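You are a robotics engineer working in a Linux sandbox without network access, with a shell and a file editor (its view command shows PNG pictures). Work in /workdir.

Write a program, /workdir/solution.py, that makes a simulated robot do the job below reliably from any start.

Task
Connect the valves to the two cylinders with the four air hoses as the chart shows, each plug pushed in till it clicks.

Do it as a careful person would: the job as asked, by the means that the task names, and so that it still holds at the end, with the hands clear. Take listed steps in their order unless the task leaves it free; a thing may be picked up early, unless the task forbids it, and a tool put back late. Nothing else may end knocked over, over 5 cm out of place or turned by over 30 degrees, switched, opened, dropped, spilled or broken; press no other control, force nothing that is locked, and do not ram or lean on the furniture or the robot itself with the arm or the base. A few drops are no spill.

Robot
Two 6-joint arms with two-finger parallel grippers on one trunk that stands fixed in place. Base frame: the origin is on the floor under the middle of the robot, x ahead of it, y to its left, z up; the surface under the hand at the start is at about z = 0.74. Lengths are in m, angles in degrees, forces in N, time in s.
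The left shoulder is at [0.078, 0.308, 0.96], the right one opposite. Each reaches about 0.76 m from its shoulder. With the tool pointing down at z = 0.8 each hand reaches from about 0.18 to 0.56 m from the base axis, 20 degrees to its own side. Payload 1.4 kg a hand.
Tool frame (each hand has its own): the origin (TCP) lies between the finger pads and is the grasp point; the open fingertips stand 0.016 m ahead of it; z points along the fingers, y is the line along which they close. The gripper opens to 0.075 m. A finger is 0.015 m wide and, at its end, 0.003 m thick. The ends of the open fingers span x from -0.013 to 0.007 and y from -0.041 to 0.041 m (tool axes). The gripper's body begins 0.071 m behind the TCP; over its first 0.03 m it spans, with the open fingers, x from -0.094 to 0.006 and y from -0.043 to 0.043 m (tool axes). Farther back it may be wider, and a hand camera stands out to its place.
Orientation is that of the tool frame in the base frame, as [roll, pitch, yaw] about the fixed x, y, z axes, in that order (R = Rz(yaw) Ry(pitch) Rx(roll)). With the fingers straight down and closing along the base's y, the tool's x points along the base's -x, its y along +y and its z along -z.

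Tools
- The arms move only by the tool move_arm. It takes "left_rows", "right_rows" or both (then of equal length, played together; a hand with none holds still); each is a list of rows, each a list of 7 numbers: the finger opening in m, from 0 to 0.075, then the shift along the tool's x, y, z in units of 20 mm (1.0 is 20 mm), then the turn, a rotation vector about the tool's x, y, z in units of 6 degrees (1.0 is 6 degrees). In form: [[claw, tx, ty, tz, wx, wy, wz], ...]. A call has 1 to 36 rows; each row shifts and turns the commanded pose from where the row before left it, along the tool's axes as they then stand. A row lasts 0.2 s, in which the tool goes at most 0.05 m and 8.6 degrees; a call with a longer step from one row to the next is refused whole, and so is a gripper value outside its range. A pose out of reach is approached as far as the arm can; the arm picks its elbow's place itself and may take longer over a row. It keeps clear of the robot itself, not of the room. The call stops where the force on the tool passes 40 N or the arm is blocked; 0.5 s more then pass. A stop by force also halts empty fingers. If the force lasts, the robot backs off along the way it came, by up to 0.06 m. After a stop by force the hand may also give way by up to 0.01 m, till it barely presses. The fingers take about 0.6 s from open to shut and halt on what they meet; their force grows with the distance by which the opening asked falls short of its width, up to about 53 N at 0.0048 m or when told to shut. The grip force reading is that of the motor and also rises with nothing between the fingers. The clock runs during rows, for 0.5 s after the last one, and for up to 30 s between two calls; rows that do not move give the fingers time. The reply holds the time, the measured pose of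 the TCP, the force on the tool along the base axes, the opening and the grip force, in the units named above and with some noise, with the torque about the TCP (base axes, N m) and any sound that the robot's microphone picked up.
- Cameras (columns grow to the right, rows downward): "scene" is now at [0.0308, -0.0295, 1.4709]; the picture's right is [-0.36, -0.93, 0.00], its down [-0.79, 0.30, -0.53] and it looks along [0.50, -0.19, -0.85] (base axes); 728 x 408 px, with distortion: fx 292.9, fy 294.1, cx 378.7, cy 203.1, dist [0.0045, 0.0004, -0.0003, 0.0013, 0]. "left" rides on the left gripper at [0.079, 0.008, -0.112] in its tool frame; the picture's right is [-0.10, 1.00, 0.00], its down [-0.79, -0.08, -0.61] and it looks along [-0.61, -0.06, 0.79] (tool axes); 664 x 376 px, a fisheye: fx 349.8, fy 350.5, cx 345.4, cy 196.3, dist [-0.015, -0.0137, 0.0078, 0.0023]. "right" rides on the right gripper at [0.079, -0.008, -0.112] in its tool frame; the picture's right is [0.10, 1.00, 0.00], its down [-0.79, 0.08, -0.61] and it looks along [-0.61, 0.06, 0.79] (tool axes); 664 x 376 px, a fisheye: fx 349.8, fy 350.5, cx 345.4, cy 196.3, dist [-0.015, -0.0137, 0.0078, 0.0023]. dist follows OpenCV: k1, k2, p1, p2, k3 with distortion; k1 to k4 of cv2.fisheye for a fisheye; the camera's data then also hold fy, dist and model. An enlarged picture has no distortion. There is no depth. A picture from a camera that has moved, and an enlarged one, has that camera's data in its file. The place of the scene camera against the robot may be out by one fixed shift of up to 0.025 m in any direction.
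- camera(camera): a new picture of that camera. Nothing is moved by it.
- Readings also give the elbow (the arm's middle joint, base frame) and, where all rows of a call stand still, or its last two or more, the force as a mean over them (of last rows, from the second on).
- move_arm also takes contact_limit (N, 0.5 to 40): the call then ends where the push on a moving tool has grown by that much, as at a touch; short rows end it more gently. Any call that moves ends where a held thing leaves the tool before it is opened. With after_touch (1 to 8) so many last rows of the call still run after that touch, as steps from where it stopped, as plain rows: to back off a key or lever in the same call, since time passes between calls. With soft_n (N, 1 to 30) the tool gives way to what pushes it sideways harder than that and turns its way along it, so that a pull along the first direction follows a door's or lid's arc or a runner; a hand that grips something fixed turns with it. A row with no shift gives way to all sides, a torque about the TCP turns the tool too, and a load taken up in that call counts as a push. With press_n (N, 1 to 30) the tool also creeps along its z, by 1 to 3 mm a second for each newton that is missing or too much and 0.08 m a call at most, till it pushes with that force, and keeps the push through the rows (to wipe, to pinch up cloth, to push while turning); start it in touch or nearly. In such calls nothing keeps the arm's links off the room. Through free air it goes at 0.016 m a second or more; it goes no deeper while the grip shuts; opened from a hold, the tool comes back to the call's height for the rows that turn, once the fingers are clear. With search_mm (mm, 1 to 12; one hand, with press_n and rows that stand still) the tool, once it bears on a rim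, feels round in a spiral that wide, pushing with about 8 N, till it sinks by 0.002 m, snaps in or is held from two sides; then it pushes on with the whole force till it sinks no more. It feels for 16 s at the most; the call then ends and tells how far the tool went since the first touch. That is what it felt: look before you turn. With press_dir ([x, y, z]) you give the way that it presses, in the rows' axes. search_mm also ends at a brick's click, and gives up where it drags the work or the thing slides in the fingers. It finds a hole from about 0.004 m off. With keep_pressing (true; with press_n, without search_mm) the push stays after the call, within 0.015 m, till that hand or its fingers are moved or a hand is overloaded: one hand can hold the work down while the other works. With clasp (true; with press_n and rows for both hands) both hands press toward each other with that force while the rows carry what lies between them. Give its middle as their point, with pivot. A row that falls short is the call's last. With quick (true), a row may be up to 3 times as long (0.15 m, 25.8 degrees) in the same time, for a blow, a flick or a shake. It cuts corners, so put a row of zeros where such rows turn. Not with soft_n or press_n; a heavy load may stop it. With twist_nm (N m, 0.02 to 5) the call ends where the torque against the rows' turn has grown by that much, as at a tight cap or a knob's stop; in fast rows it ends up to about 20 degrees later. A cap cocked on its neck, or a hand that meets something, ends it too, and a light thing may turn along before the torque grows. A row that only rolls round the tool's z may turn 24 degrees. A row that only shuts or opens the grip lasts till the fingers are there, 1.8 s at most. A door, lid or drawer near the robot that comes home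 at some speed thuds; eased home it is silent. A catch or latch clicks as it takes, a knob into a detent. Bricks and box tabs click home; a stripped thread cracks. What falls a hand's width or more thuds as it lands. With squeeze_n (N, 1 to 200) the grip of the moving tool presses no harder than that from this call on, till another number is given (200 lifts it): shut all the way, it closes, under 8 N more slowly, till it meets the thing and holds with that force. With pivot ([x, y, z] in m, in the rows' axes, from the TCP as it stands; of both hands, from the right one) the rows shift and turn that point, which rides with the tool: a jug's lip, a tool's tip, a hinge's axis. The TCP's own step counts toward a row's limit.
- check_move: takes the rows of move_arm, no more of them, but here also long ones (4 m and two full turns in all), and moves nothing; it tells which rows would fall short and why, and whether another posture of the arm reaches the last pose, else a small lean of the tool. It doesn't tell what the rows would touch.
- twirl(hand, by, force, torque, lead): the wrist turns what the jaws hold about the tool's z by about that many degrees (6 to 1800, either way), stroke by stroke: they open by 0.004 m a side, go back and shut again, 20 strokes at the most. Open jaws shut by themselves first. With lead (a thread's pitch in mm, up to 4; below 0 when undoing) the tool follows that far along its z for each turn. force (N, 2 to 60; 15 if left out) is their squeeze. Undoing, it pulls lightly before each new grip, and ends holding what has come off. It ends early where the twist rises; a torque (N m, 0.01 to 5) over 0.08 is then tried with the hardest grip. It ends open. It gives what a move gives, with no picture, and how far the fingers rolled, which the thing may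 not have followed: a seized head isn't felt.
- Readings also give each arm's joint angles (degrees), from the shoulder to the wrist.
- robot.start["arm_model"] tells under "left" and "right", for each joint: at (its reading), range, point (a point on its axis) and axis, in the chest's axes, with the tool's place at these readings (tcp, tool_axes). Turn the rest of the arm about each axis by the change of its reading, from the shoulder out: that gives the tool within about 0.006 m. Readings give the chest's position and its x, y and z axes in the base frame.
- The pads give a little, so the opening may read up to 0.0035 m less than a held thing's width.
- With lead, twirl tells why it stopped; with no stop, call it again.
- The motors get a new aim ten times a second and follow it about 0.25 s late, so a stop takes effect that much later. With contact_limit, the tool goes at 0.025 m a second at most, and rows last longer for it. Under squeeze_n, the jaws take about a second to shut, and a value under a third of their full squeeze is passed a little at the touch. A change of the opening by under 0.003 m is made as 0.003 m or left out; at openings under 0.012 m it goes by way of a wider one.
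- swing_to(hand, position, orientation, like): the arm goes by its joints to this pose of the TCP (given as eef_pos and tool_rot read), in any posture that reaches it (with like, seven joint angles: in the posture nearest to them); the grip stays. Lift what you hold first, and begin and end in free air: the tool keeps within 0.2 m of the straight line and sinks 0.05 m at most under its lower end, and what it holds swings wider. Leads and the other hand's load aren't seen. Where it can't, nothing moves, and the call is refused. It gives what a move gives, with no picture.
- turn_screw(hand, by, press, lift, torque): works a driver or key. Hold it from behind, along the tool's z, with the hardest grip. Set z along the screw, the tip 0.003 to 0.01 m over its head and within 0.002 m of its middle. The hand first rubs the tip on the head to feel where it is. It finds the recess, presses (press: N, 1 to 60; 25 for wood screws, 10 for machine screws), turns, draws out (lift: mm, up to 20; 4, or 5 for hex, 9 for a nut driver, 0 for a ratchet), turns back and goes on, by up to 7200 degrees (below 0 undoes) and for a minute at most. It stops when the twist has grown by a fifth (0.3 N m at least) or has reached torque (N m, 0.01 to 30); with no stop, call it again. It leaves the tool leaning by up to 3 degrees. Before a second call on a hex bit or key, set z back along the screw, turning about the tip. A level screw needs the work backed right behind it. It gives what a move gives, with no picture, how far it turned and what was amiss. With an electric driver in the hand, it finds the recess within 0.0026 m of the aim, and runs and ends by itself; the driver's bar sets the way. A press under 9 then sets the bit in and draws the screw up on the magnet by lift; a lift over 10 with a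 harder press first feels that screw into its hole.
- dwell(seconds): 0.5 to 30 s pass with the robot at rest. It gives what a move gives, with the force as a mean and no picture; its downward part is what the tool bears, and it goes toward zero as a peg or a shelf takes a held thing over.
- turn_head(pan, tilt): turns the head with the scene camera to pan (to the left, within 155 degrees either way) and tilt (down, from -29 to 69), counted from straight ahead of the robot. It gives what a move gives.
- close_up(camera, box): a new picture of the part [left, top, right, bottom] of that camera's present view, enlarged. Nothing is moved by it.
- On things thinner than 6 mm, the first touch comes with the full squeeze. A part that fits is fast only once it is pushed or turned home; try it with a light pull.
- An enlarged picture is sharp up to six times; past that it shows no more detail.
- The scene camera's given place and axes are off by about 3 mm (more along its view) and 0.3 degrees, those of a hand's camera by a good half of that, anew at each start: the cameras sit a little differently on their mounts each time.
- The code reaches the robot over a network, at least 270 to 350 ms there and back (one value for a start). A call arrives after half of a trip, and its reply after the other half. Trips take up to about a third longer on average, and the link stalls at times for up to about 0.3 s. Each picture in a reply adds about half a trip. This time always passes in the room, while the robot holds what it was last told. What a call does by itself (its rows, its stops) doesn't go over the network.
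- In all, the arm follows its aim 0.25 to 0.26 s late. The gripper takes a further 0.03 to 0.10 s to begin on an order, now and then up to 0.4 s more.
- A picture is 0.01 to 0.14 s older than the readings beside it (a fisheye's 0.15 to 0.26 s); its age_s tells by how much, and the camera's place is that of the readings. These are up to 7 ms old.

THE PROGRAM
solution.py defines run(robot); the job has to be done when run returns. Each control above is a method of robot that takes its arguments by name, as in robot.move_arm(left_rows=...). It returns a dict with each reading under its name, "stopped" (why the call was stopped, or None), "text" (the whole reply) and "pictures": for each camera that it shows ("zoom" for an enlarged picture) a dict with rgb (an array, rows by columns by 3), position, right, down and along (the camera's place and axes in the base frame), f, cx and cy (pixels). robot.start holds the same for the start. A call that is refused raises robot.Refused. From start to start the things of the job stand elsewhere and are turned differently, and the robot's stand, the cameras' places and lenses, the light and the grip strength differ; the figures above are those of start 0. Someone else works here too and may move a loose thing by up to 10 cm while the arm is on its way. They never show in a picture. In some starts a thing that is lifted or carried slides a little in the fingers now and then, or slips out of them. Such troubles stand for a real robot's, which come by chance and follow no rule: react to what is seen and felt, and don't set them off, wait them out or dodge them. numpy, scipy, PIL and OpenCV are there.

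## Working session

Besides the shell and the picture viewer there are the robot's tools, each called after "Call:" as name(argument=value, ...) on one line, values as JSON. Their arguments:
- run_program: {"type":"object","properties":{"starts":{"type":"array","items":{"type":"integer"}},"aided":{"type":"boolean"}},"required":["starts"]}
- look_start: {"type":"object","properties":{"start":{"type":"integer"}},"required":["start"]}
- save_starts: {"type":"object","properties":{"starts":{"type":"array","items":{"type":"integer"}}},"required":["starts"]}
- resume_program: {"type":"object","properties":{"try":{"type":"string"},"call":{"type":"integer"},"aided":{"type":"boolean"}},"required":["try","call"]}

Start 0 reads:
t: 0.0
left_eef_pos: [0.2865, 0.4243, 0.9862]
left_tool_rot: [179.3, 0.1, -179.9]
left_wrist_force: [0.3, 1.0, 0.4]
left_torque: [0.01, -0.03, -0.04]
left_finger_gap: 0.075
left_grip_force: 0.0
left_joint angles: [-24.4, 5.3, 0.0, 97.7, 76.7, 90.6, -24.3]
left_elbow: [0.1, 0.318, 1.223]
right_eef_pos: [0.3134, -0.2402, 1.0318]
right_tool_rot: [179.8, 0.2, 179.8]
right_wrist_force: [0.2, 0.5, 0.1]
right_torque: [0.0, 0.03, 0.01]
right_finger_gap: 0.075
right_grip_force: 0.0
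right_joint angles: [11.3, 7.7, 0.0, 84.4, 87.7, 89.9, 11.5]
right_elbow: [0.1141, -0.289, 1.222]
chest position: [0.0002, 0.0002, 0.9599]
chest axes: [[1.0, -0.0004, 0.0], [0.0004, 1.0, 0.0], [0.0, 0.0, 1.0]]
head pan, tilt: [-21.0, 57.9]
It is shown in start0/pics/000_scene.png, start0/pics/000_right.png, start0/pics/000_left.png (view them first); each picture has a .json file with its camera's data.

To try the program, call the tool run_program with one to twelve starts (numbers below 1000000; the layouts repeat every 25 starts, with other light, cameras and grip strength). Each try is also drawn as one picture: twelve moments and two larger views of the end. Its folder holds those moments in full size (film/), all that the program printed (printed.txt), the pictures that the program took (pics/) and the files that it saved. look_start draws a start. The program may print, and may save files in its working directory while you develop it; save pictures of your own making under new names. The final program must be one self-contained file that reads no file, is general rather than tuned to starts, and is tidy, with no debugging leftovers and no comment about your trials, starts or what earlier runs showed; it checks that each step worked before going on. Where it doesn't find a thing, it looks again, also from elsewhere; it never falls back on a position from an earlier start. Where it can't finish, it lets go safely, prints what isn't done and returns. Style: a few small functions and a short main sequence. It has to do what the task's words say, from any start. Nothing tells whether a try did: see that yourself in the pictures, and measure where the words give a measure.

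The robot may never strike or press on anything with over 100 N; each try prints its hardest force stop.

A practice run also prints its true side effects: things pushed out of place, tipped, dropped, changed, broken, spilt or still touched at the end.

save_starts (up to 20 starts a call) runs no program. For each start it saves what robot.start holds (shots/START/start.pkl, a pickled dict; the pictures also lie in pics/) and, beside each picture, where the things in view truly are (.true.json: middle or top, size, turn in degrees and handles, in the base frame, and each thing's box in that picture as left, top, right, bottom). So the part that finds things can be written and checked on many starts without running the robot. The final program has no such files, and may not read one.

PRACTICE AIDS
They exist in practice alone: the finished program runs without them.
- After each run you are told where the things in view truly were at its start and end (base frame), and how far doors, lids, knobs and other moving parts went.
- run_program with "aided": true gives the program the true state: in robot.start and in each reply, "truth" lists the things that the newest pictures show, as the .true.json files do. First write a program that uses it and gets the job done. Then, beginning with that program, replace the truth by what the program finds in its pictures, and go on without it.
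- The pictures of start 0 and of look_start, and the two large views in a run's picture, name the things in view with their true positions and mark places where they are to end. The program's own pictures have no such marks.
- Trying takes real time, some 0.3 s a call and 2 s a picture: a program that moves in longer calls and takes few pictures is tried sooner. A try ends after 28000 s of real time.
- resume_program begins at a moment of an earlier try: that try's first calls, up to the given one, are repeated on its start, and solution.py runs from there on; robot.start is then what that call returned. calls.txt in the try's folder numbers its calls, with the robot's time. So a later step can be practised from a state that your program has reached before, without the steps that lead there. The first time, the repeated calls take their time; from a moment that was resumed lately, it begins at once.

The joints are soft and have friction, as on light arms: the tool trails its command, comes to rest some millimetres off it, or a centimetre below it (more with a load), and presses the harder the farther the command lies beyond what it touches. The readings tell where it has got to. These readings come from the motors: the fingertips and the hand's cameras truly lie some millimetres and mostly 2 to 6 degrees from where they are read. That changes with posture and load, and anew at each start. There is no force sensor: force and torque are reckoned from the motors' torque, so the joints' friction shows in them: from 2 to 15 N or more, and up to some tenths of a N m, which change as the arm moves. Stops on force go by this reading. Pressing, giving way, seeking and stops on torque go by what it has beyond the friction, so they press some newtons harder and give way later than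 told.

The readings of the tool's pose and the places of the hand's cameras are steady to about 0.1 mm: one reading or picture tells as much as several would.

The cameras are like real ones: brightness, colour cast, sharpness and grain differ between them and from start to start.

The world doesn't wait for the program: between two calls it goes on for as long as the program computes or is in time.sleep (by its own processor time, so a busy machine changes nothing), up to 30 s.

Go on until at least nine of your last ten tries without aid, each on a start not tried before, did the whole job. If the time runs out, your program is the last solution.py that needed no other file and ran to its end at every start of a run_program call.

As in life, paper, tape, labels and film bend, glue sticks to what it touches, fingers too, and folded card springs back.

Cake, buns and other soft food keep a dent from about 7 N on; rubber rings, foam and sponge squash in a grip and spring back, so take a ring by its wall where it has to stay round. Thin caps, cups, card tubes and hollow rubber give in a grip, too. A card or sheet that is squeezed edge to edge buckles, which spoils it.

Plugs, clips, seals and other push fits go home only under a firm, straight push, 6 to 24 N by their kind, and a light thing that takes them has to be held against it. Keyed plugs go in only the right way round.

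```bash
cd /workdir; ls -laR . | head -50; cat start0/pics/*.json; nproc; free -g; python3 -V; pip list 2>/dev/null
```

```text
.:
total 16
drwxr-xr-x  4 agent agent 4096 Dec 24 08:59 .
drwxr-xr-x 22 root  root  4096 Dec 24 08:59 ..
drwxr-xr-x  2 agent agent 4096 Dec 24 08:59 pics
drwxr-xr-x  3 agent agent 4096 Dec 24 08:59 start0

./pics:
total 8
drwxr-xr-x 2 agent agent 4096 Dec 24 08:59 .
drwxr-xr-x 4 agent agent 4096 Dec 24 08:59 ..

./start0:
total 12
drwxr-xr-x 3 agent agent 4096 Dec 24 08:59 .
drwxr-xr-x 4 agent agent 4096 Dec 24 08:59 ..
drwxr-xr-x 2 agent agent 4096 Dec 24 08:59 pics

./start0/pics:
total 1128
drwxr-xr-x 2 agent agent   4096 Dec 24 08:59 .
drwxr-xr-x 3 agent agent   4096 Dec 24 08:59 ..
-rw-r--r-- 1 agent agent    271 Jan  1  1970 000_left.json
-rw-r--r-- 1 agent agent 327094 Jan  1  1970 000_left.png
-rw-r--r-- 1 agent agent    275 Jan  1  1970 000_right.json
-rw-r--r-- 1 agent agent 339273 Jan  1  1970 000_right.png
-rw-r--r-- 1 agent agent    275 Jan  1  1970 000_scene.json
-rw-r--r-- 1 agent agent 463643 Jan  1  1970 000_scene.png
{"position": [0.2085, 0.432, 1.0984], "right": [0.0958, 0.9953, 0.0101], "down": [0.7874, -0.082, 0.611], "along": [0.609, -0.0506, -0.7916], "f": 349.8, "cx": 345.4, "cy": 196.3, "fy": 350.5, "dist": [-0.015, -0.0137, 0.0078, 0.0023], "model": "fisheye", "age_s": 0.203}{"position": [0.2336, -0.2488, 1.1435], "right": [-0.0945, 0.9956, 0.0018], "down": [0.7864, 0.0736, 0.6134], "along": [0.6104, 0.0593, -0.7899], "f": 349.8, "cx": 345.4, "cy": 196.3, "fy": 350.5, "dist": [-0.015, -0.0137, 0.0078, 0.0023], "model": "fisheye", "age_s": 0.199}{"position": [0.0308, -0.0295, 1.4709], "right": [-0.359, -0.9333, 0.0], "down": [-0.7904, 0.304, -0.5319], "along": [0.4964, -0.191, -0.8468], "f": 292.9, "cx": 378.7, "cy": 203.1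, "fy": 294.1, "dist": [0.0045, 0.0004, -0.0003, 0.0013, 0], "model": "radial", "age_s": 0.019}2
               total        used        free      shared  buff/cache   available
Mem:               3           0           3           0           0           3
Swap:              0           0           0
Python 3.13.15
```

View /workdir/start0/pics/000_scene.png

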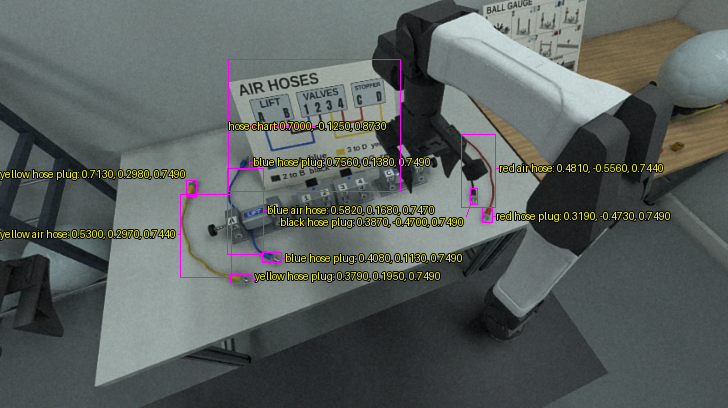

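View /workdir/start0/pics/000_right.png

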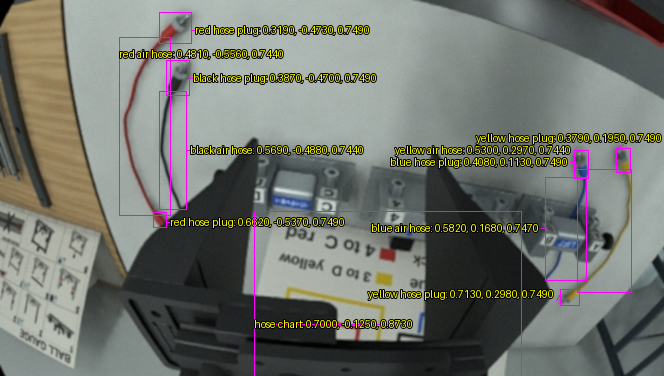

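View /workdir/start0/pics/000_left.png

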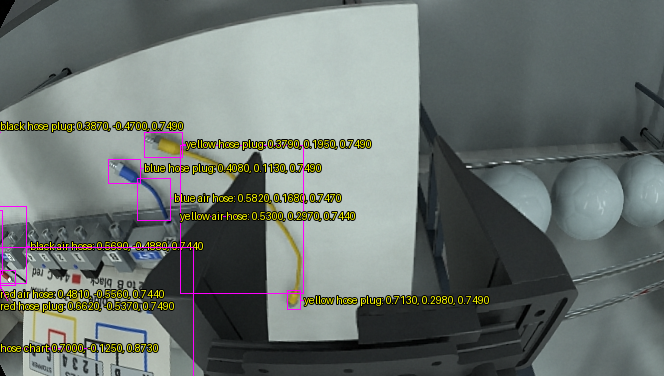

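Call:
save_starts(starts=[0,1,2,3,4,5,6,7,8,9,10,11])

```text
shots/0: start.pkl, pics/000_scene.true.json, pics/000_right.true.json, pics/000_left.true.json
shots/1: start.pkl, pics/000_scene.true.json, pics/000_right.true.json, pics/000_left.true.json
shots/2: start.pkl, pics/000_scene.true.json, pics/000_right.true.json, pics/000_left.true.json
shots/3: start.pkl, pics/000_scene.true.json, pics/000_right.true.json, pics/000_left.true.json
shots/4: start.pkl, pics/000_scene.true.json, pics/000_right.true.json, pics/000_left.true.json
shots/5: start.pkl, pics/000_scene.true.json, pics/000_right.true.json, pics/000_left.true.json
shots/6: start.pkl, pics/000_scene.true.json, pics/000_right.true.json, pics/000_left.true.json
shots/7: start.pkl, pics/000_scene.true.json, pics/000_right.true.json, pics/000_left.true.json
shots/8: start.pkl, pics/000_scene.true.json, pics/000_right.true.json, pics/000_left.true.json
shots/9: start.pkl, pics/000_scene.true.json, pics/000_right.true.json, pics/000_left.true.json
shots/10: start.pkl, pics/000_scene.true.json, pics/000_right.true.json, pics/000_left.true.json
shots/11: start.pkl, pics/000_scene.true.json, pics/000_right.true.json, pics/000_left.true.json
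```

```bash
cd /workdir; ls -R shots | head -40; cat shots/0/pics/*scene*.true.json; python3 -c "
import numpy, scipy, cv2, PIL; print(numpy.__version__, scipy.__version__, cv2.__version__, PIL.__version__)
import pkgutil; print([m.name for m in pkgutil.iter_modules() if 'site-packages' in str(m.module_finder)])"
```

```text
shots:
0
1
10
11
2
3
4
5
6
7
8
9

shots/0:
pics
start.pkl

shots/0/pics:
000_left.json
000_left.png
000_left.true.json
000_right.json
000_right.png
000_right.true.json
000_scene.json
000_scene.png
000_scene.true.json

shots/1:
pics
start.pkl

shots/1/pics:
000_left.json
000_left.png
000_left.true.json
000_right.json
000_right.png
000_right.true.json
{"time_s": 0.0, "things": [{"name": "blue air hose", "centre": [0.582, 0.168, 0.747], "corners": [[0.425, 0.13, 0.748], [0.737, 0.153, 0.748], [0.737, 0.153, 0.748], [0.425, 0.13, 0.748]], "top_z": 0.753, "box": [227, 168, 263, 254]}, {"name": "blue hose plug", "centre": [0.408, 0.113, 0.749], "size": [0.02, 0.017, 0.05], "yaw": 134.0, "tilt": 91, "foot_top_z": [0.74, 0.758], "box": [262, 252, 281, 262]}, {"name": "blue hose plug", "centre": [0.756, 0.138, 0.749], "size": [0.02, 0.017, 0.05], "yaw": -126.0, "tilt": 91, "foot_top_z": [0.74, 0.758], "box": [239, 155, 249, 169]}, {"name": "black air hose", "centre": [0.569, -0.488, 0.744], "corners": [[0.408, -0.482, 0.749], [0.714, -0.421, 0.749], [0.714, -0.421, 0.749], [0.408, -0.482, 0.749]], "top_z": 0.749}, {"name": "black hose plug", "centre": [0.387, -0.47, 0.749], "size": [0.02, 0.017, 0.05], "yaw": 61.0, "tilt": 90, "foot_top_z": [0.74, 0.758], "box": [470, 188, 477, 204]}, {"name": "yellow air hose", "centre": [0.53, 0.297, 0.744], "corners": [[0.392, 0.216, 0.749], [0.69, 0.307, 0.749], [0.69, 0.307, 0.749], [0.392, 0.216, 0.749]], "top_z": 0.749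, "box": [180, 194, 231, 277]}, {"name": "yellow hose plug", "centre": [0.379, 0.195, 0.749], "size": [0.02, 0.017, 0.05], "yaw": 147.0, "tilt": 90, "foot_top_z": [0.74, 0.758], "box": [230, 274, 251, 283]}, {"name": "yellow hose plug", "centre": [0.713, 0.298, 0.749], "size": [0.02, 0.017, 0.05], "yaw": -113.0, "tilt": 90, "foot_top_z": [0.74, 0.758], "box": [186, 180, 196, 196]}, {"name": "red air hose", "centre": [0.481, -0.556, 0.744], "corners": [[0.641, -0.548, 0.749], [0.641, -0.548, 0.749], [0.334, -0.491, 0.749], [0.334, -0.491, 0.749]], "top_z": 0.749, "box": [461, 134, 495, 207]}, {"name": "red hose plug", "centre": [0.319, -0.473, 0.749], "size": [0.02, 0.017, 0.05], "yaw": 39.0, "tilt": 90, "foot_top_z": [0.74, 0.758], "box": [482, 207, 492, 222]}, {"name": "red hose plug", "centre": [0.662, -0.537, 0.749], "size": [0.02, 0.017, 0.05], "yaw": -60.0, "tilt": 90, "foot_top_z": [0.74, 0.758]}, {"name": "hose chart", "centre": [0.7, -0.125, 0.873], "size": [0.42, 0.193, 0.265], "yaw": -96.0, "tilt": 0, "foot_top_z": [0.74, 1.005], "box": [228, 59, 400, 191]}]}2.3.5 1.16.1 4.12.0 12.3.0
['OpenGL', 'PIL', 'absl', 'etils', 'fsspec', 'glfw', 'importlib_resources', 'mujoco', 'numpy', 'scipy', 'typing_extensions', 'zipp']
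```

Call:
save_starts(starts=[12,13,14,15,16,17,18,19,20,21,22,23,24])

```text
shots/12: start.pkl, pics/000_scene.true.json, pics/000_right.true.json, pics/000_left.true.json
shots/13: start.pkl, pics/000_scene.true.json, pics/000_right.true.json, pics/000_left.true.json
shots/14: start.pkl, pics/000_scene.true.json, pics/000_right.true.json, pics/000_left.true.json
shots/15: start.pkl, pics/000_scene.true.json, pics/000_right.true.json, pics/000_left.true.json
shots/16: start.pkl, pics/000_scene.true.json, pics/000_right.true.json, pics/000_left.true.json
shots/17: start.pkl, pics/000_scene.true.json, pics/000_right.true.json, pics/000_left.true.json
shots/18: start.pkl, pics/000_scene.true.json, pics/000_right.true.json, pics/000_left.true.json
shots/19: start.pkl, pics/000_scene.true.json, pics/000_right.true.json, pics/000_left.true.json
shots/20: start.pkl, pics/000_scene.true.json, pics/000_right.true.json, pics/000_left.true.json
shots/21: start.pkl, pics/000_scene.true.json, pics/000_right.true.json, pics/000_left.true.json
shots/22: start.pkl, pics/000_scene.true.json, pics/000_right.true.json, pics/000_left.true.json
shots/23: start.pkl, pics/000_scene.true.json, pics/000_right.true.json, pics/000_left.true.json
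shots/24: start.pkl, pics/000_scene.true.json, pics/000_right.true.json, pics/000_left.true.json
```

```bash
cd /workdir; mkdir -p dev; python3 -c "
import pickle
s=pickle.load(open('shots/0/start.pkl','rb'))
for k,v in s.items():
    if k=='pictures':
        for c,p in v.items(): print(c,{a:(b if a!='rgb' else b.shape) for a,b in p.items()})
    else: print(k,':',v)
from PIL import Image
for g in range(2):
  im=Image.new('RGB',(728*2,408*3))
  for i in range(6):
    im.paste(Image.open(f'shots/{g*6+i}/pics/000_scene.png'),((i%2)*728,(i//2)*408))
  im.save(f'dev/m{g}.png')
"
```

```text
stopped : None
text : t: 0.0
left_eef_pos: [0.2865, 0.4243, 0.9862]
left_tool_rot: [179.3, 0.1, -179.9]
left_wrist_force: [0.3, 1.0, 0.4]
left_torque: [0.01, -0.03, -0.04]
left_finger_gap: 0.075
left_grip_force: 0.0
left_joint angles: [-24.4, 5.3, 0.0, 97.7, 76.7, 90.6, -24.3]
left_elbow: [0.1, 0.318, 1.223]
right_eef_pos: [0.3134, -0.2402, 1.0318]
right_tool_rot: [179.8, 0.2, 179.8]
right_wrist_force: [0.2, 0.5, 0.1]
right_torque: [0.0, 0.03, 0.01]
right_finger_gap: 0.075
right_grip_force: 0.0
right_joint angles: [11.3, 7.7, 0.0, 84.4, 87.7, 89.9, 11.5]
right_elbow: [0.1141, -0.289, 1.222]
chest position: [0.0002, 0.0002, 0.9599]
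chest axes: [[1.0, -0.0004, 0.0], [0.0004, 1.0, 0.0], [0.0, 0.0, 1.0]]
head pan, tilt: [-21.0, 57.9]
t : 0.0
left_eef_pos : [0.2865, 0.4243, 0.9862]
left_tool_rot : [179.3, 0.1, -179.9]
left_wrist_force : [0.3, 1.0, 0.4]
left_torque : [0.01, -0.03, -0.04]
left_finger_gap : 0.075
left_grip_force : 0.0
left_joint angles : [-24.4, 5.3, 0.0, 97.7, 76.7, 90.6, -24.3]
left_elbow : [0.1, 0.318, 1.223]
right_eef_pos : [0.3134, -0.2402, 1.0318]
right_tool_rot : [179.8, 0.2, 179.8]
right_wrist_force : [0.2, 0.5, 0.1]
right_torque : [0.0, 0.03, 0.01]
right_finger_gap : 0.075
right_grip_force : 0.0
right_joint angles : [11.3, 7.7, 0.0, 84.4, 87.7, 89.9, 11.5]
right_elbow : [0.1141, -0.289, 1.222]
chest position : [0.0002, 0.0002, 0.9599]
chest axes : [[1.0, -0.0004, 0.0], [0.0004, 1.0, 0.0], [0.0, 0.0, 1.0]]
head pan, tilt : [-21.0, 57.9]
scene {'position': array([ 0.0308, -0.0295,  1.4709]), 'right': array([-0.359 , -0.9333,  0.    ]), 'down': array([-0.7904,  0.304 , -0.5319]), 'along': array([ 0.4964, -0.191 , -0.8468]), 'f': 292.9, 'cx': 378.7, 'cy': 203.1, 'fy': 294.1, 'dist': array([ 0.0045,  0.0004, -0.0003,  0.0013,  0.    ]), 'model': 'radial', 'age_s': 0.019, 'rgb': (408, 728, 3)}
right {'position': array([ 0.2336, -0.2488,  1.1435]), 'right': array([-0.0945,  0.9956,  0.0018]), 'down': array([0.7864, 0.0736, 0.6134]), 'along': array([ 0.6104,  0.0593, -0.7899]), 'f': 349.8, 'cx': 345.4, 'cy': 196.3, 'fy': 350.5, 'dist': array([-0.015 , -0.0137,  0.0078,  0.0023]), 'model': 'fisheye', 'age_s': 0.199, 'rgb': (376, 664, 3)}
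left {'position': array([0.2085, 0.432 , 1.0984]), 'right': array([0.0958, 0.9953, 0.0101]), 'down': array([ 0.7874, -0.082 ,  0.611 ]), 'along': array([ 0.609 , -0.0506, -0.7916]), 'f': 349.8, 'cx': 345.4, 'cy': 196.3, 'fy': 350.5, 'dist': array([-0.015 , -0.0137,  0.0078,  0.0023]), 'model': 'fisheye', 'age_s': 0.203, 'rgb': (376, 664, 3)}
arm_model : {'left': {'at': [-24.41, 5.25, 0.0, 97.67, 76.75, 90.57, -24.3], 'range': [[-148.0, 173.0], [-88.0, 118.0], [0.0, 0.0], [2.0, 175.0], [-88.0, 88.0], [2.0, 178.0], [-118.0, 118.0]], 'point': [[0.06, 0.3, -0.0409], [0.0782, 0.3082, 0.0], [0.0782, 0.3082, 0.0], [0.1002, 0.3182, 0.2629], [0.3299, 0.4225, 0.2666], [0.3662, 0.439, 0.1928], [0.3303, 0.4231, 0.1573]], 'axis': [[0.0, 0.0, -1.0], [-0.4133, 0.9106, 0.0], [0.0, 0.0, 0.0], [-0.4133, 0.9106, 0.0], [-0.4133, 0.9106, 0.0], [0.9106, 0.4133, 0.0058], [-0.0012, -0.0114, 0.9999]], 'slides': [False, False, False, False, False, False, False], 'tcp': [0.2865, 0.4245, 0.0263], 'tool_axes': [[-1.0, -0.0019, -0.0012], [-0.0019, 0.9999, 0.0114], [0.0012, 0.0114, -0.9999]]}, 'right': {'at': [11.31, 7.72, 0.0, 84.41, 87.68, 89.85, 11.49], 'range': [[-148.0, 173.0], [-88.0, 118.0], [0.0, 0.0], [2.0, 175.0], [-88.0, 88.0], [2.0, 178.0], [-118.0, 118.0]], 'point': [[0.06, -0.3, -0.0409], [0.0796, -0.2961, 0.0], [0.0796, -0.2961, 0.0], [0.1144, -0.2891, 0.2616], [0.3567, -0.2406, 0.3124], [0.3956, -0.2329, 0.2386], [0.357, -0.2405, 0.2031]], 'axis': [[0.0, 0.0, 1.0], [-0.1962, 0.9806, 0.0], [0.0, 0.0, 0.0], [-0.1962, 0.9806, 0.0], [-0.1962, 0.9806, 0.0], [-0.9806, -0.1962, -0.0033], [0.0027, 0.0032, -1.0]], 'slides': [False, False, False, False, False, False, False], 'tcp': [0.3133, -0.2399, 0.072], 'tool_axes': [[-1.0, 0.0031, -0.0027], [0.0031, 1.0, 0.0032], [0.0027, 0.0032, -1.0]]}}
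```

View /workdir/dev/m0.png

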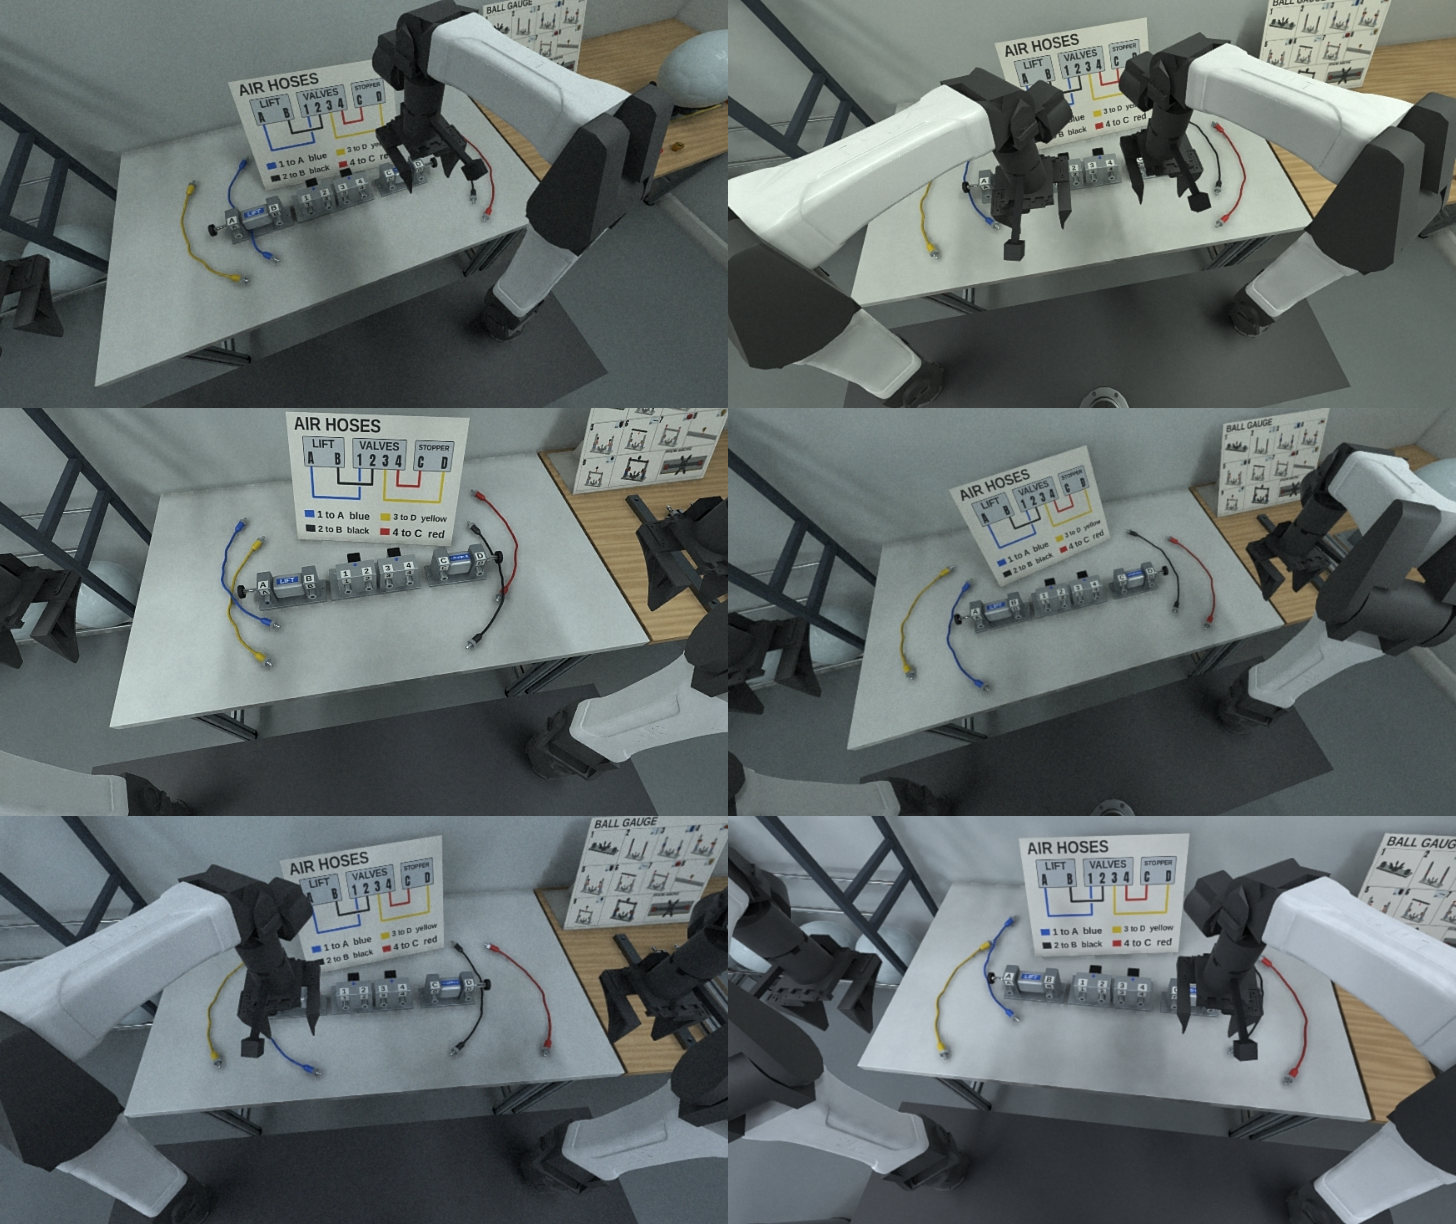

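View /workdir/dev/m1.png

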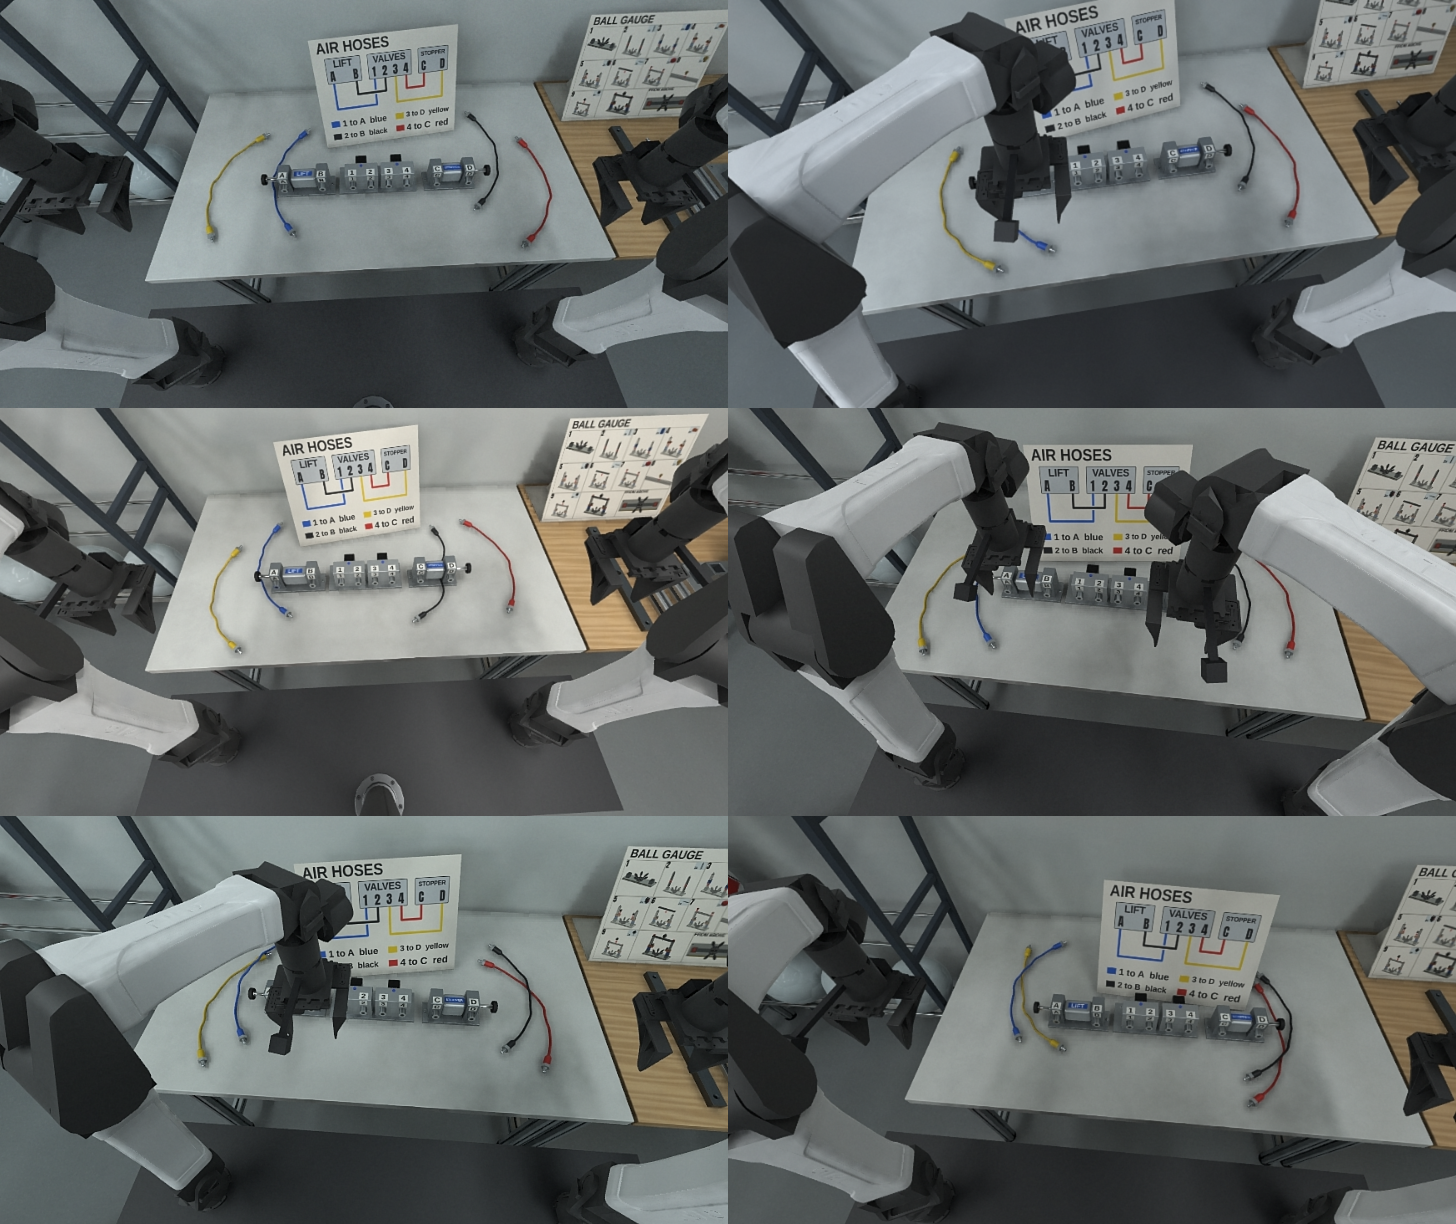

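```bash
cd /workdir; python3 -c "
from PIL import Image
for g in range(2,4):
  im=Image.new('RGB',(728*2,408*(3 if g==2 else 4)))
  for i in range(6 if g==2 else 7):
    im.paste(Image.open(f'shots/{g*6+i}/pics/000_scene.png'),((i%2)*728,(i//2)*408))
  im.save(f'dev/m{g}.png')
import json,pickle
names=set()
for s in range(25):
  d={}
  for c in ['scene','left','right']:
    for t in json.load(open(f'shots/{s}/pics/000_{c}.true.json'))['things']:
      d[(t['name'],tuple(t.get('centre',t.get('top',[]))))]=t
      names.add(t['name'])
  st=pickle.load(open(f'shots/{s}/start.pkl','rb'))
  print(s, st['chest position'], ' '.join(f\"{k[0][:3]}({k[1][0]:.2f},{k[1][1]:.2f},{k[1][2]:.3f})\" for k,t in sorted(d.items()) if 'air' not in k[0]), [t['yaw'] for k,t in d.items() if 'chart' in k[0]])
print(names)
"
```

```text
0 [0.0002, 0.0002, 0.9599] bla(0.39,-0.47,0.749) blu(0.41,0.11,0.749) blu(0.76,0.14,0.749) hos(0.70,-0.12,0.873) red(0.32,-0.47,0.749) red(0.66,-0.54,0.749) yel(0.38,0.20,0.749) yel(0.71,0.30,0.749) [-96.0]
1 [0.0, -0.0, 0.96] bla(0.41,-0.42,0.749) blu(0.41,0.22,0.749) red(0.31,-0.39,0.749) red(0.64,-0.50,0.749) yel(0.36,0.37,0.749) yel(0.70,0.32,0.749) []
2 [0.0001, 0.0001, 0.9598] bla(0.32,-0.28,0.749) bla(0.65,-0.39,0.749) blu(0.44,0.18,0.749) blu(0.77,0.26,0.749) red(0.43,-0.39,0.749) red(0.78,-0.44,0.749) yel(0.35,0.19,0.749) yel(0.69,0.21,0.749) []
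3 [-0.0, 0.0001, 0.9601] bla(0.40,-0.34,0.749) bla(0.74,-0.32,0.749) blu(0.32,0.24,0.749) blu(0.67,0.27,0.749) red(0.32,-0.41,0.749) red(0.67,-0.45,0.749) yel(0.41,0.43,0.749) yel(0.75,0.33,0.749) []
4 [-0.0001, -0.0002, 0.9598] bla(0.35,-0.24,0.749) bla(0.69,-0.31,0.749) blu(0.33,0.12,0.749) blu(0.65,0.25,0.749) red(0.34,-0.47,0.749) red(0.68,-0.42,0.749) yel(0.38,0.36,0.749) yel(0.72,0.30,0.749) []
5 [-0.0001, 0.0001, 0.9598] bla(0.40,-0.25,0.749) bla(0.74,-0.29,0.749) blu(0.43,0.31,0.749) blu(0.77,0.41,0.749) red(0.34,-0.38,0.749) red(0.69,-0.36,0.749) yel(0.31,0.46,0.749) yel(0.66,0.45,0.749) []
6 [-0.0001, 0.0001, 0.9599] bla(0.43,-0.32,0.749) bla(0.77,-0.36,0.749) blu(0.37,0.21,0.749) blu(0.72,0.19,0.749) red(0.31,-0.42,0.749) red(0.65,-0.50,0.749) yel(0.37,0.42,0.749) yel(0.71,0.33,0.749) []
7 [-0.0, 0.0001, 0.9601] bla(0.44,-0.42,0.749) bla(0.79,-0.44,0.749) blu(0.34,0.07,0.749) blu(0.67,0.18,0.749) red(0.32,-0.50,0.749) red(0.68,-0.52,0.749) yel(0.31,0.19,0.749) yel(0.64,0.30,0.749) []
8 [-0.0001, -0.0001, 0.96] bla(0.38,-0.14,0.749) bla(0.71,-0.23,0.749) blu(0.41,0.25,0.749) blu(0.75,0.32,0.749) red(0.40,-0.41,0.749) red(0.74,-0.35,0.749) yel(0.31,0.38,0.749) yel(0.65,0.44,0.749) []
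9 [-0.0001, 0.0001, 0.9599] bla(0.41,-0.27,0.749) bla(0.76,-0.21,0.749) blu(0.35,0.34,0.749) blu(0.70,0.37,0.749) hos(0.73,0.09,0.873) red(0.41,-0.40,0.749) red(0.74,-0.29,0.749) yel(0.32,0.51,0.749) yel(0.66,0.46,0.749) [-84.0]
10 [0.0001, -0.0, 0.9601] bla(0.42,-0.28,0.749) bla(0.76,-0.29,0.749) blu(0.41,0.39,0.749) gau(0.50,-0.73,0.748) red(0.38,-0.37,0.749) red(0.70,-0.26,0.749) yel(0.34,0.47,0.749) yel(0.68,0.41,0.749) []
11 [0.0001, -0.0, 0.96] bla(0.39,-0.32,0.749) bla(0.70,-0.40,0.749) blu(0.45,0.28,0.749) blu(0.79,0.22,0.749) red(0.32,-0.32,0.749) red(0.67,-0.38,0.749) yel(0.43,0.17,0.749) yel(0.76,0.32,0.749) []
12 [-0.0001, -0.0, 0.9599] bla(0.37,-0.31,0.749) bla(0.72,-0.28,0.749) blu(0.39,0.22,0.749) blu(0.73,0.23,0.749) red(0.36,-0.45,0.749) red(0.70,-0.37,0.749) yel(0.43,0.22,0.749) yel(0.78,0.23,0.749) []
13 [0.0001, 0.0001, 0.96] bla(0.43,-0.28,0.749) bla(0.78,-0.35,0.749) blu(0.39,0.23,0.749) blu(0.74,0.25,0.749) red(0.34,-0.44,0.749) red(0.69,-0.47,0.749) yel(0.32,0.33,0.749) yel(0.67,0.34,0.749) []
14 [-0.0001, 0.0, 0.9598] bla(0.42,-0.22,0.749) blu(0.42,0.20,0.749) blu(0.76,0.26,0.749) hos(0.70,0.00,0.873) red(0.34,-0.43,0.749) red(0.68,-0.39,0.749) yel(0.37,0.36,0.749) yel(0.72,0.33,0.749) [-83.0]
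15 [-0.0002, 0.0, 0.9598] bla(0.42,-0.43,0.749) bla(0.76,-0.36,0.749) blu(0.36,0.24,0.749) blu(0.70,0.27,0.749) red(0.31,-0.43,0.749) red(0.65,-0.50,0.749) yel(0.34,0.41,0.749) yel(0.68,0.35,0.749) []
16 [-0.0001, 0.0002, 0.96] bla(0.43,-0.32,0.749) bla(0.78,-0.29,0.749) blu(0.41,0.36,0.749) blu(0.76,0.37,0.749) red(0.39,-0.43,0.749) red(0.74,-0.40,0.749) yel(0.33,0.39,0.749) yel(0.67,0.45,0.749) []
17 [-0.0002, -0.0, 0.9601] bla(0.43,-0.31,0.749) bla(0.78,-0.32,0.749) blu(0.42,0.28,0.749) blu(0.77,0.31,0.749) red(0.34,-0.32,0.749) red(0.69,-0.37,0.749) yel(0.37,0.39,0.749) yel(0.72,0.38,0.749) []
18 [0.0001, -0.0001, 0.96] bla(0.42,-0.28,0.749) bla(0.76,-0.37,0.749) blu(0.34,0.24,0.749) blu(0.69,0.23,0.749) red(0.37,-0.49,0.749) red(0.71,-0.44,0.749) yel(0.44,0.20,0.749) yel(0.74,0.31,0.749) []
19 [-0.0001, 0.0001, 0.9598] bla(0.43,-0.34,0.749) blu(0.40,0.11,0.749) blu(0.72,0.24,0.749) red(0.38,-0.35,0.749) red(0.71,-0.33,0.749) yel(0.34,0.41,0.749) yel(0.68,0.33,0.749) []
20 [-0.0003, 0.0001, 0.96] bla(0.41,-0.36,0.749) bla(0.76,-0.42,0.749) blu(0.40,0.21,0.749) blu(0.74,0.22,0.749) red(0.31,-0.47,0.749) red(0.66,-0.46,0.749) yel(0.30,0.34,0.749) yel(0.65,0.39,0.749) []
21 [0.0001, 0.0, 0.96] bla(0.43,-0.29,0.749) bla(0.78,-0.31,0.749) blu(0.40,0.26,0.749) blu(0.74,0.33,0.749) red(0.36,-0.30,0.749) red(0.69,-0.41,0.749) yel(0.38,0.36,0.749) yel(0.73,0.40,0.749) []
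22 [0.0001, 0.0001, 0.9601] bla(0.36,-0.28,0.749) bla(0.71,-0.32,0.749) blu(0.38,0.23,0.749) blu(0.72,0.27,0.749) red(0.43,-0.28,0.749) red(0.75,-0.37,0.749) yel(0.43,0.42,0.749) yel(0.77,0.33,0.749) []
23 [-0.0, 0.0001, 0.9601] bla(0.34,-0.17,0.749) bla(0.68,-0.26,0.749) blu(0.38,0.21,0.749) blu(0.72,0.30,0.749) red(0.38,-0.35,0.749) red(0.73,-0.38,0.749) yel(0.42,0.33,0.749) yel(0.77,0.37,0.749) []
24 [-0.0, -0.0001, 0.96] bla(0.39,-0.26,0.749) bla(0.73,-0.33,0.749) blu(0.42,0.26,0.749) red(0.41,-0.51,0.749) red(0.75,-0.41,0.749) yel(0.32,0.39,0.749) yel(0.66,0.34,0.749) []
{'yellow hose plug', 'red air hose', 'black air hose', 'gauge beam', 'blue hose plug', 'hose chart', 'blue air hose', 'yellow air hose', 'red hose plug', 'black hose plug'}
```

View /workdir/dev/m2.png

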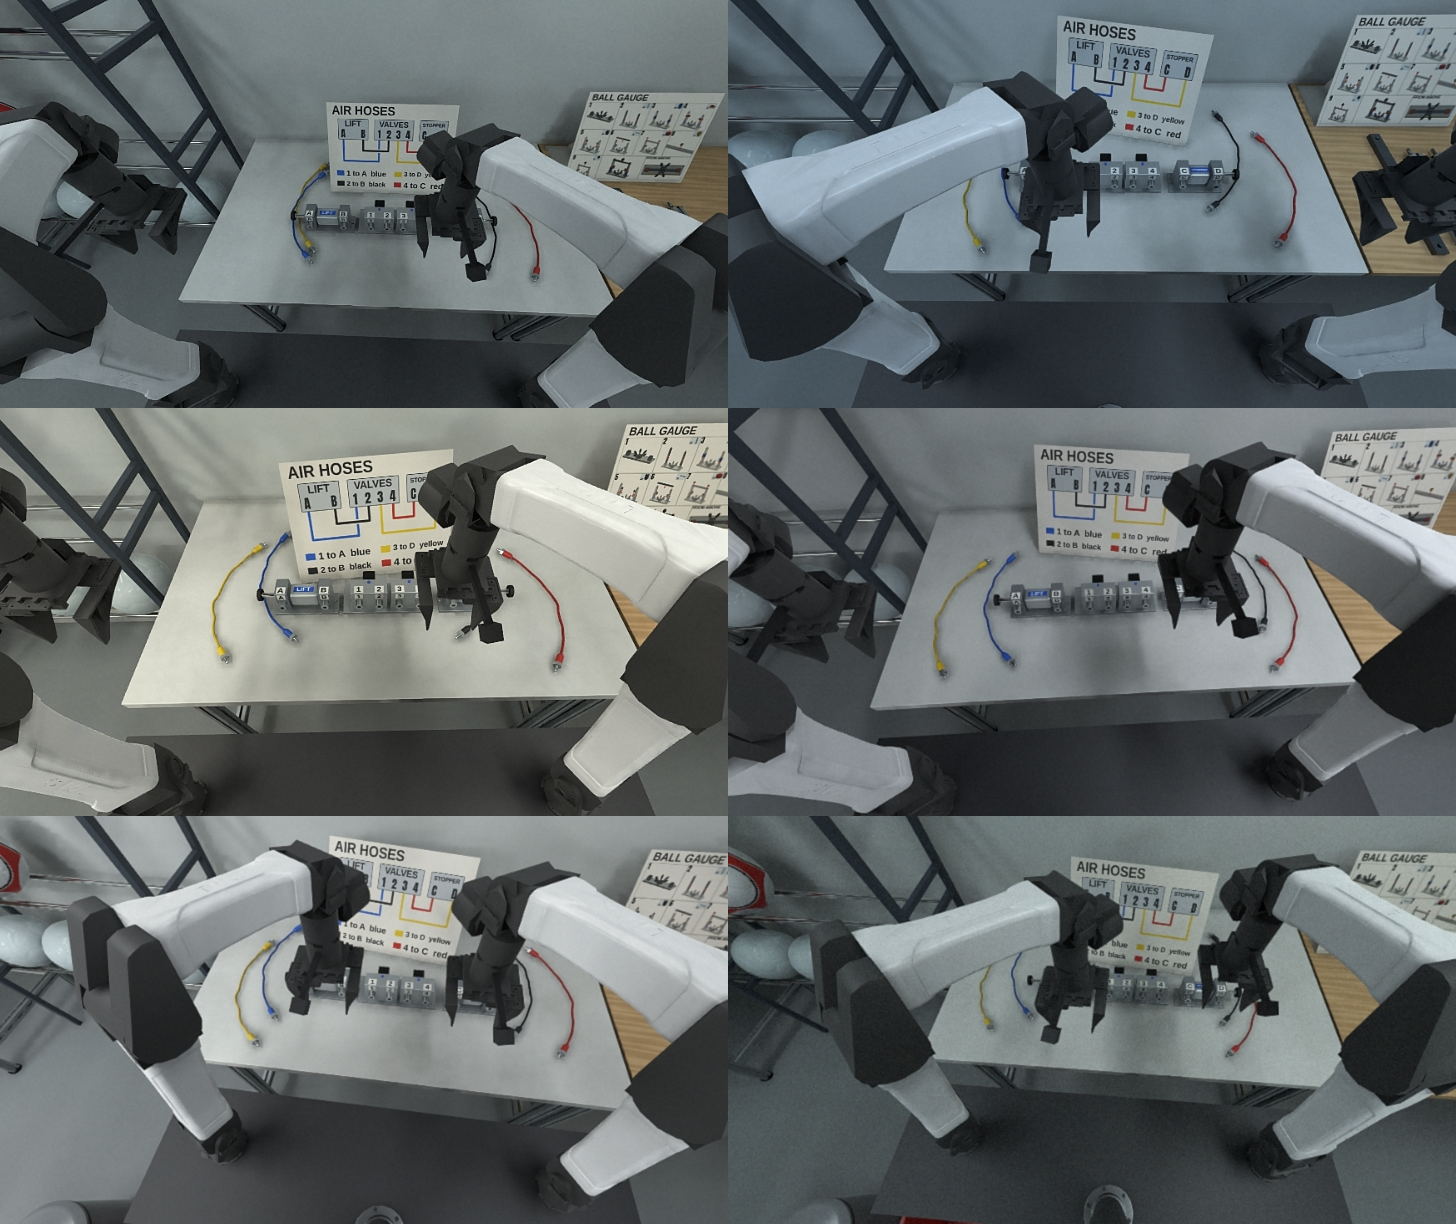

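View /workdir/dev/m3.png

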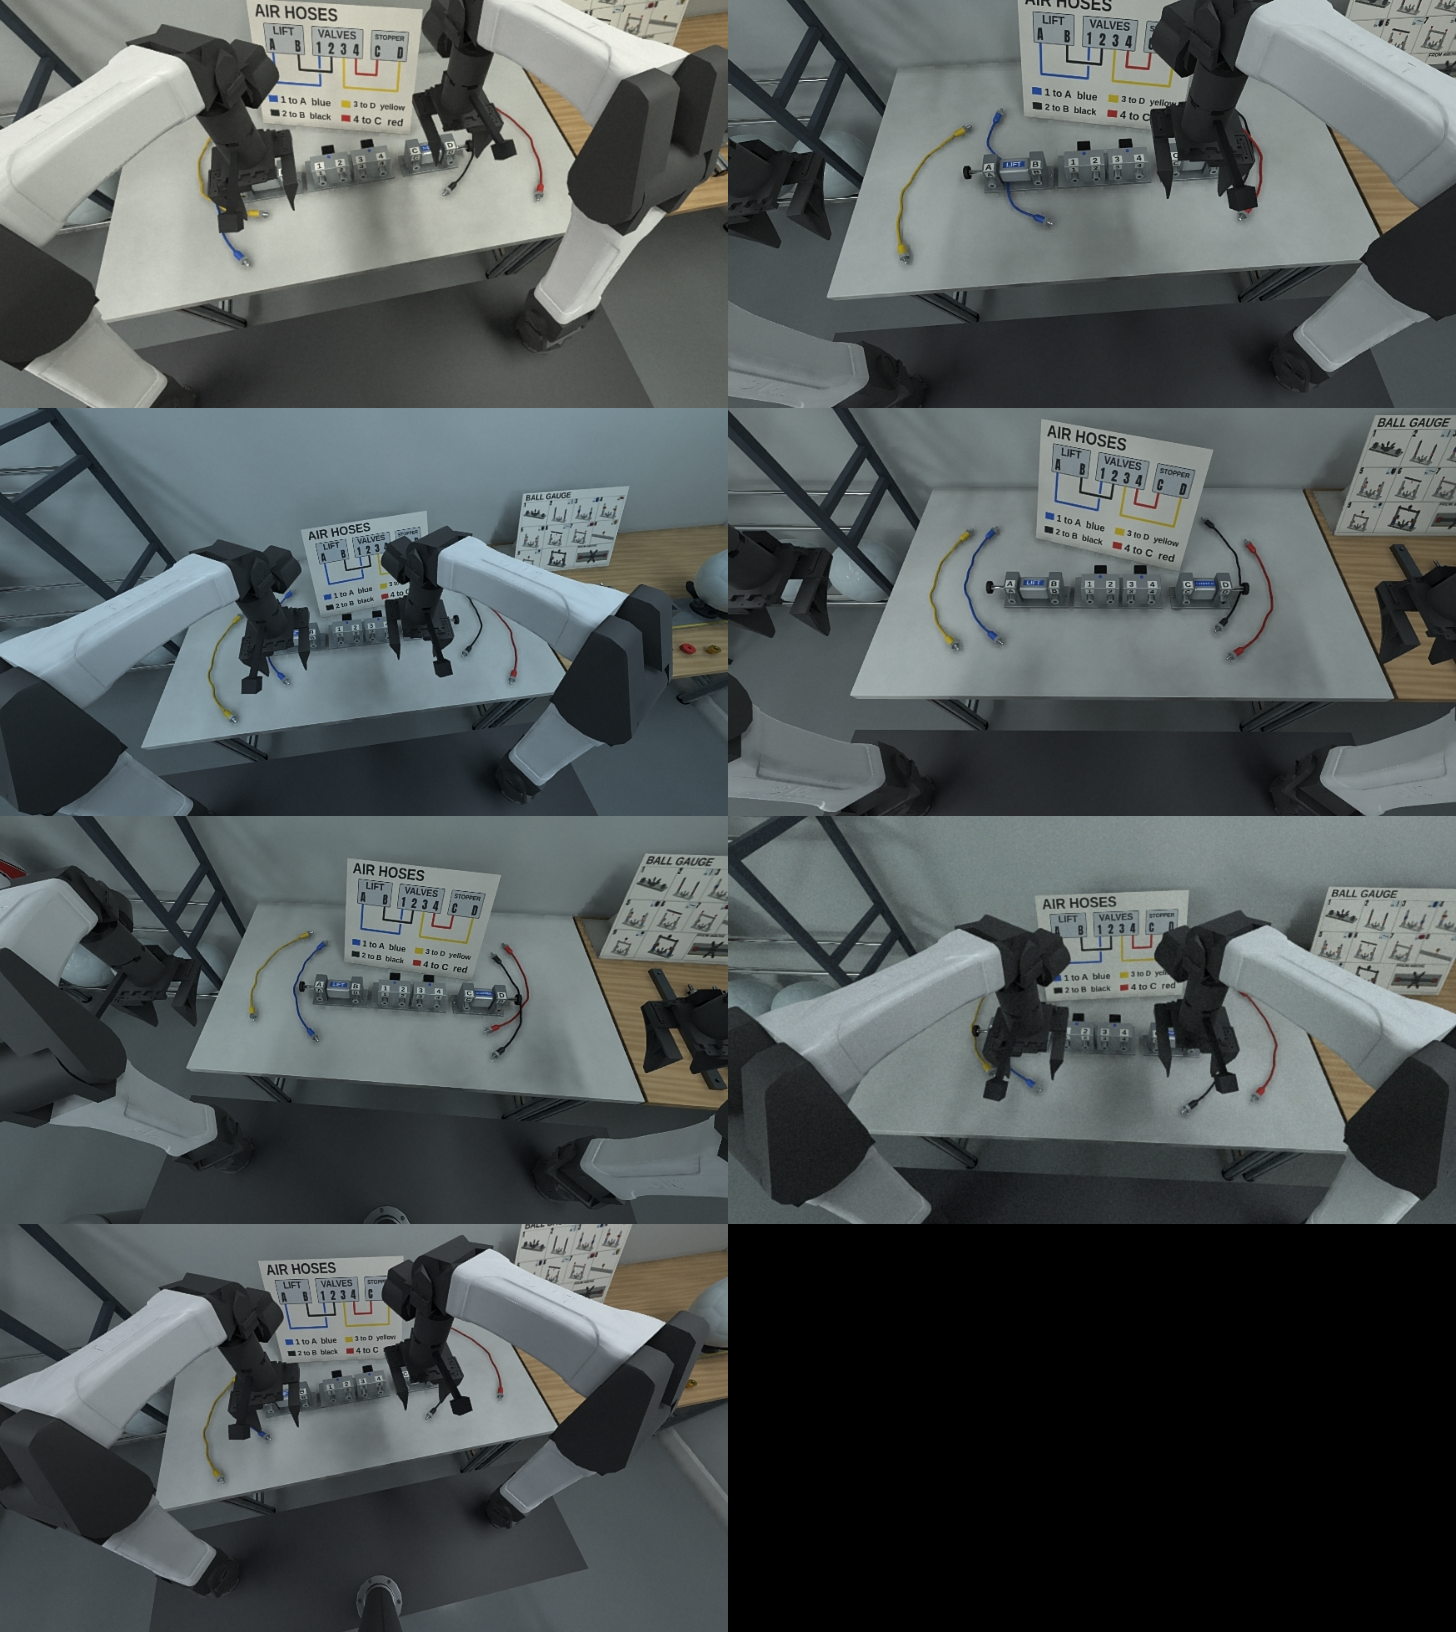

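```bash
cd /workdir; cat > solution.py <<'E'
def run(robot):
    print(robot.start.get('truth'))
    r=robot.close_up(camera='scene', box=[250,140,370,220]); print(r['text']); print({k:(v if k!='rgb' else v.shape) for k,v in r['pictures']['zoom'].items()}); print(r.get('truth'))
    r=robot.close_up(camera='scene', box=[335,140,455,220]); print(r.get('truth'))
    r=robot.close_up(camera='scene', box=[430,140,550,220]); print(r.get('truth'))
    r=robot.close_up(camera='scene', box=[190,190,310,260])
    r=robot.close_up(camera='scene', box=[300,0,500,170])
    r=robot.move_arm(left_rows=[[0.075,0,0,0,0,0,0]]); print(r['text']); print(r.keys(), r['pictures'].keys())
    print(dir(robot))
E
```

```text
(no output)
```

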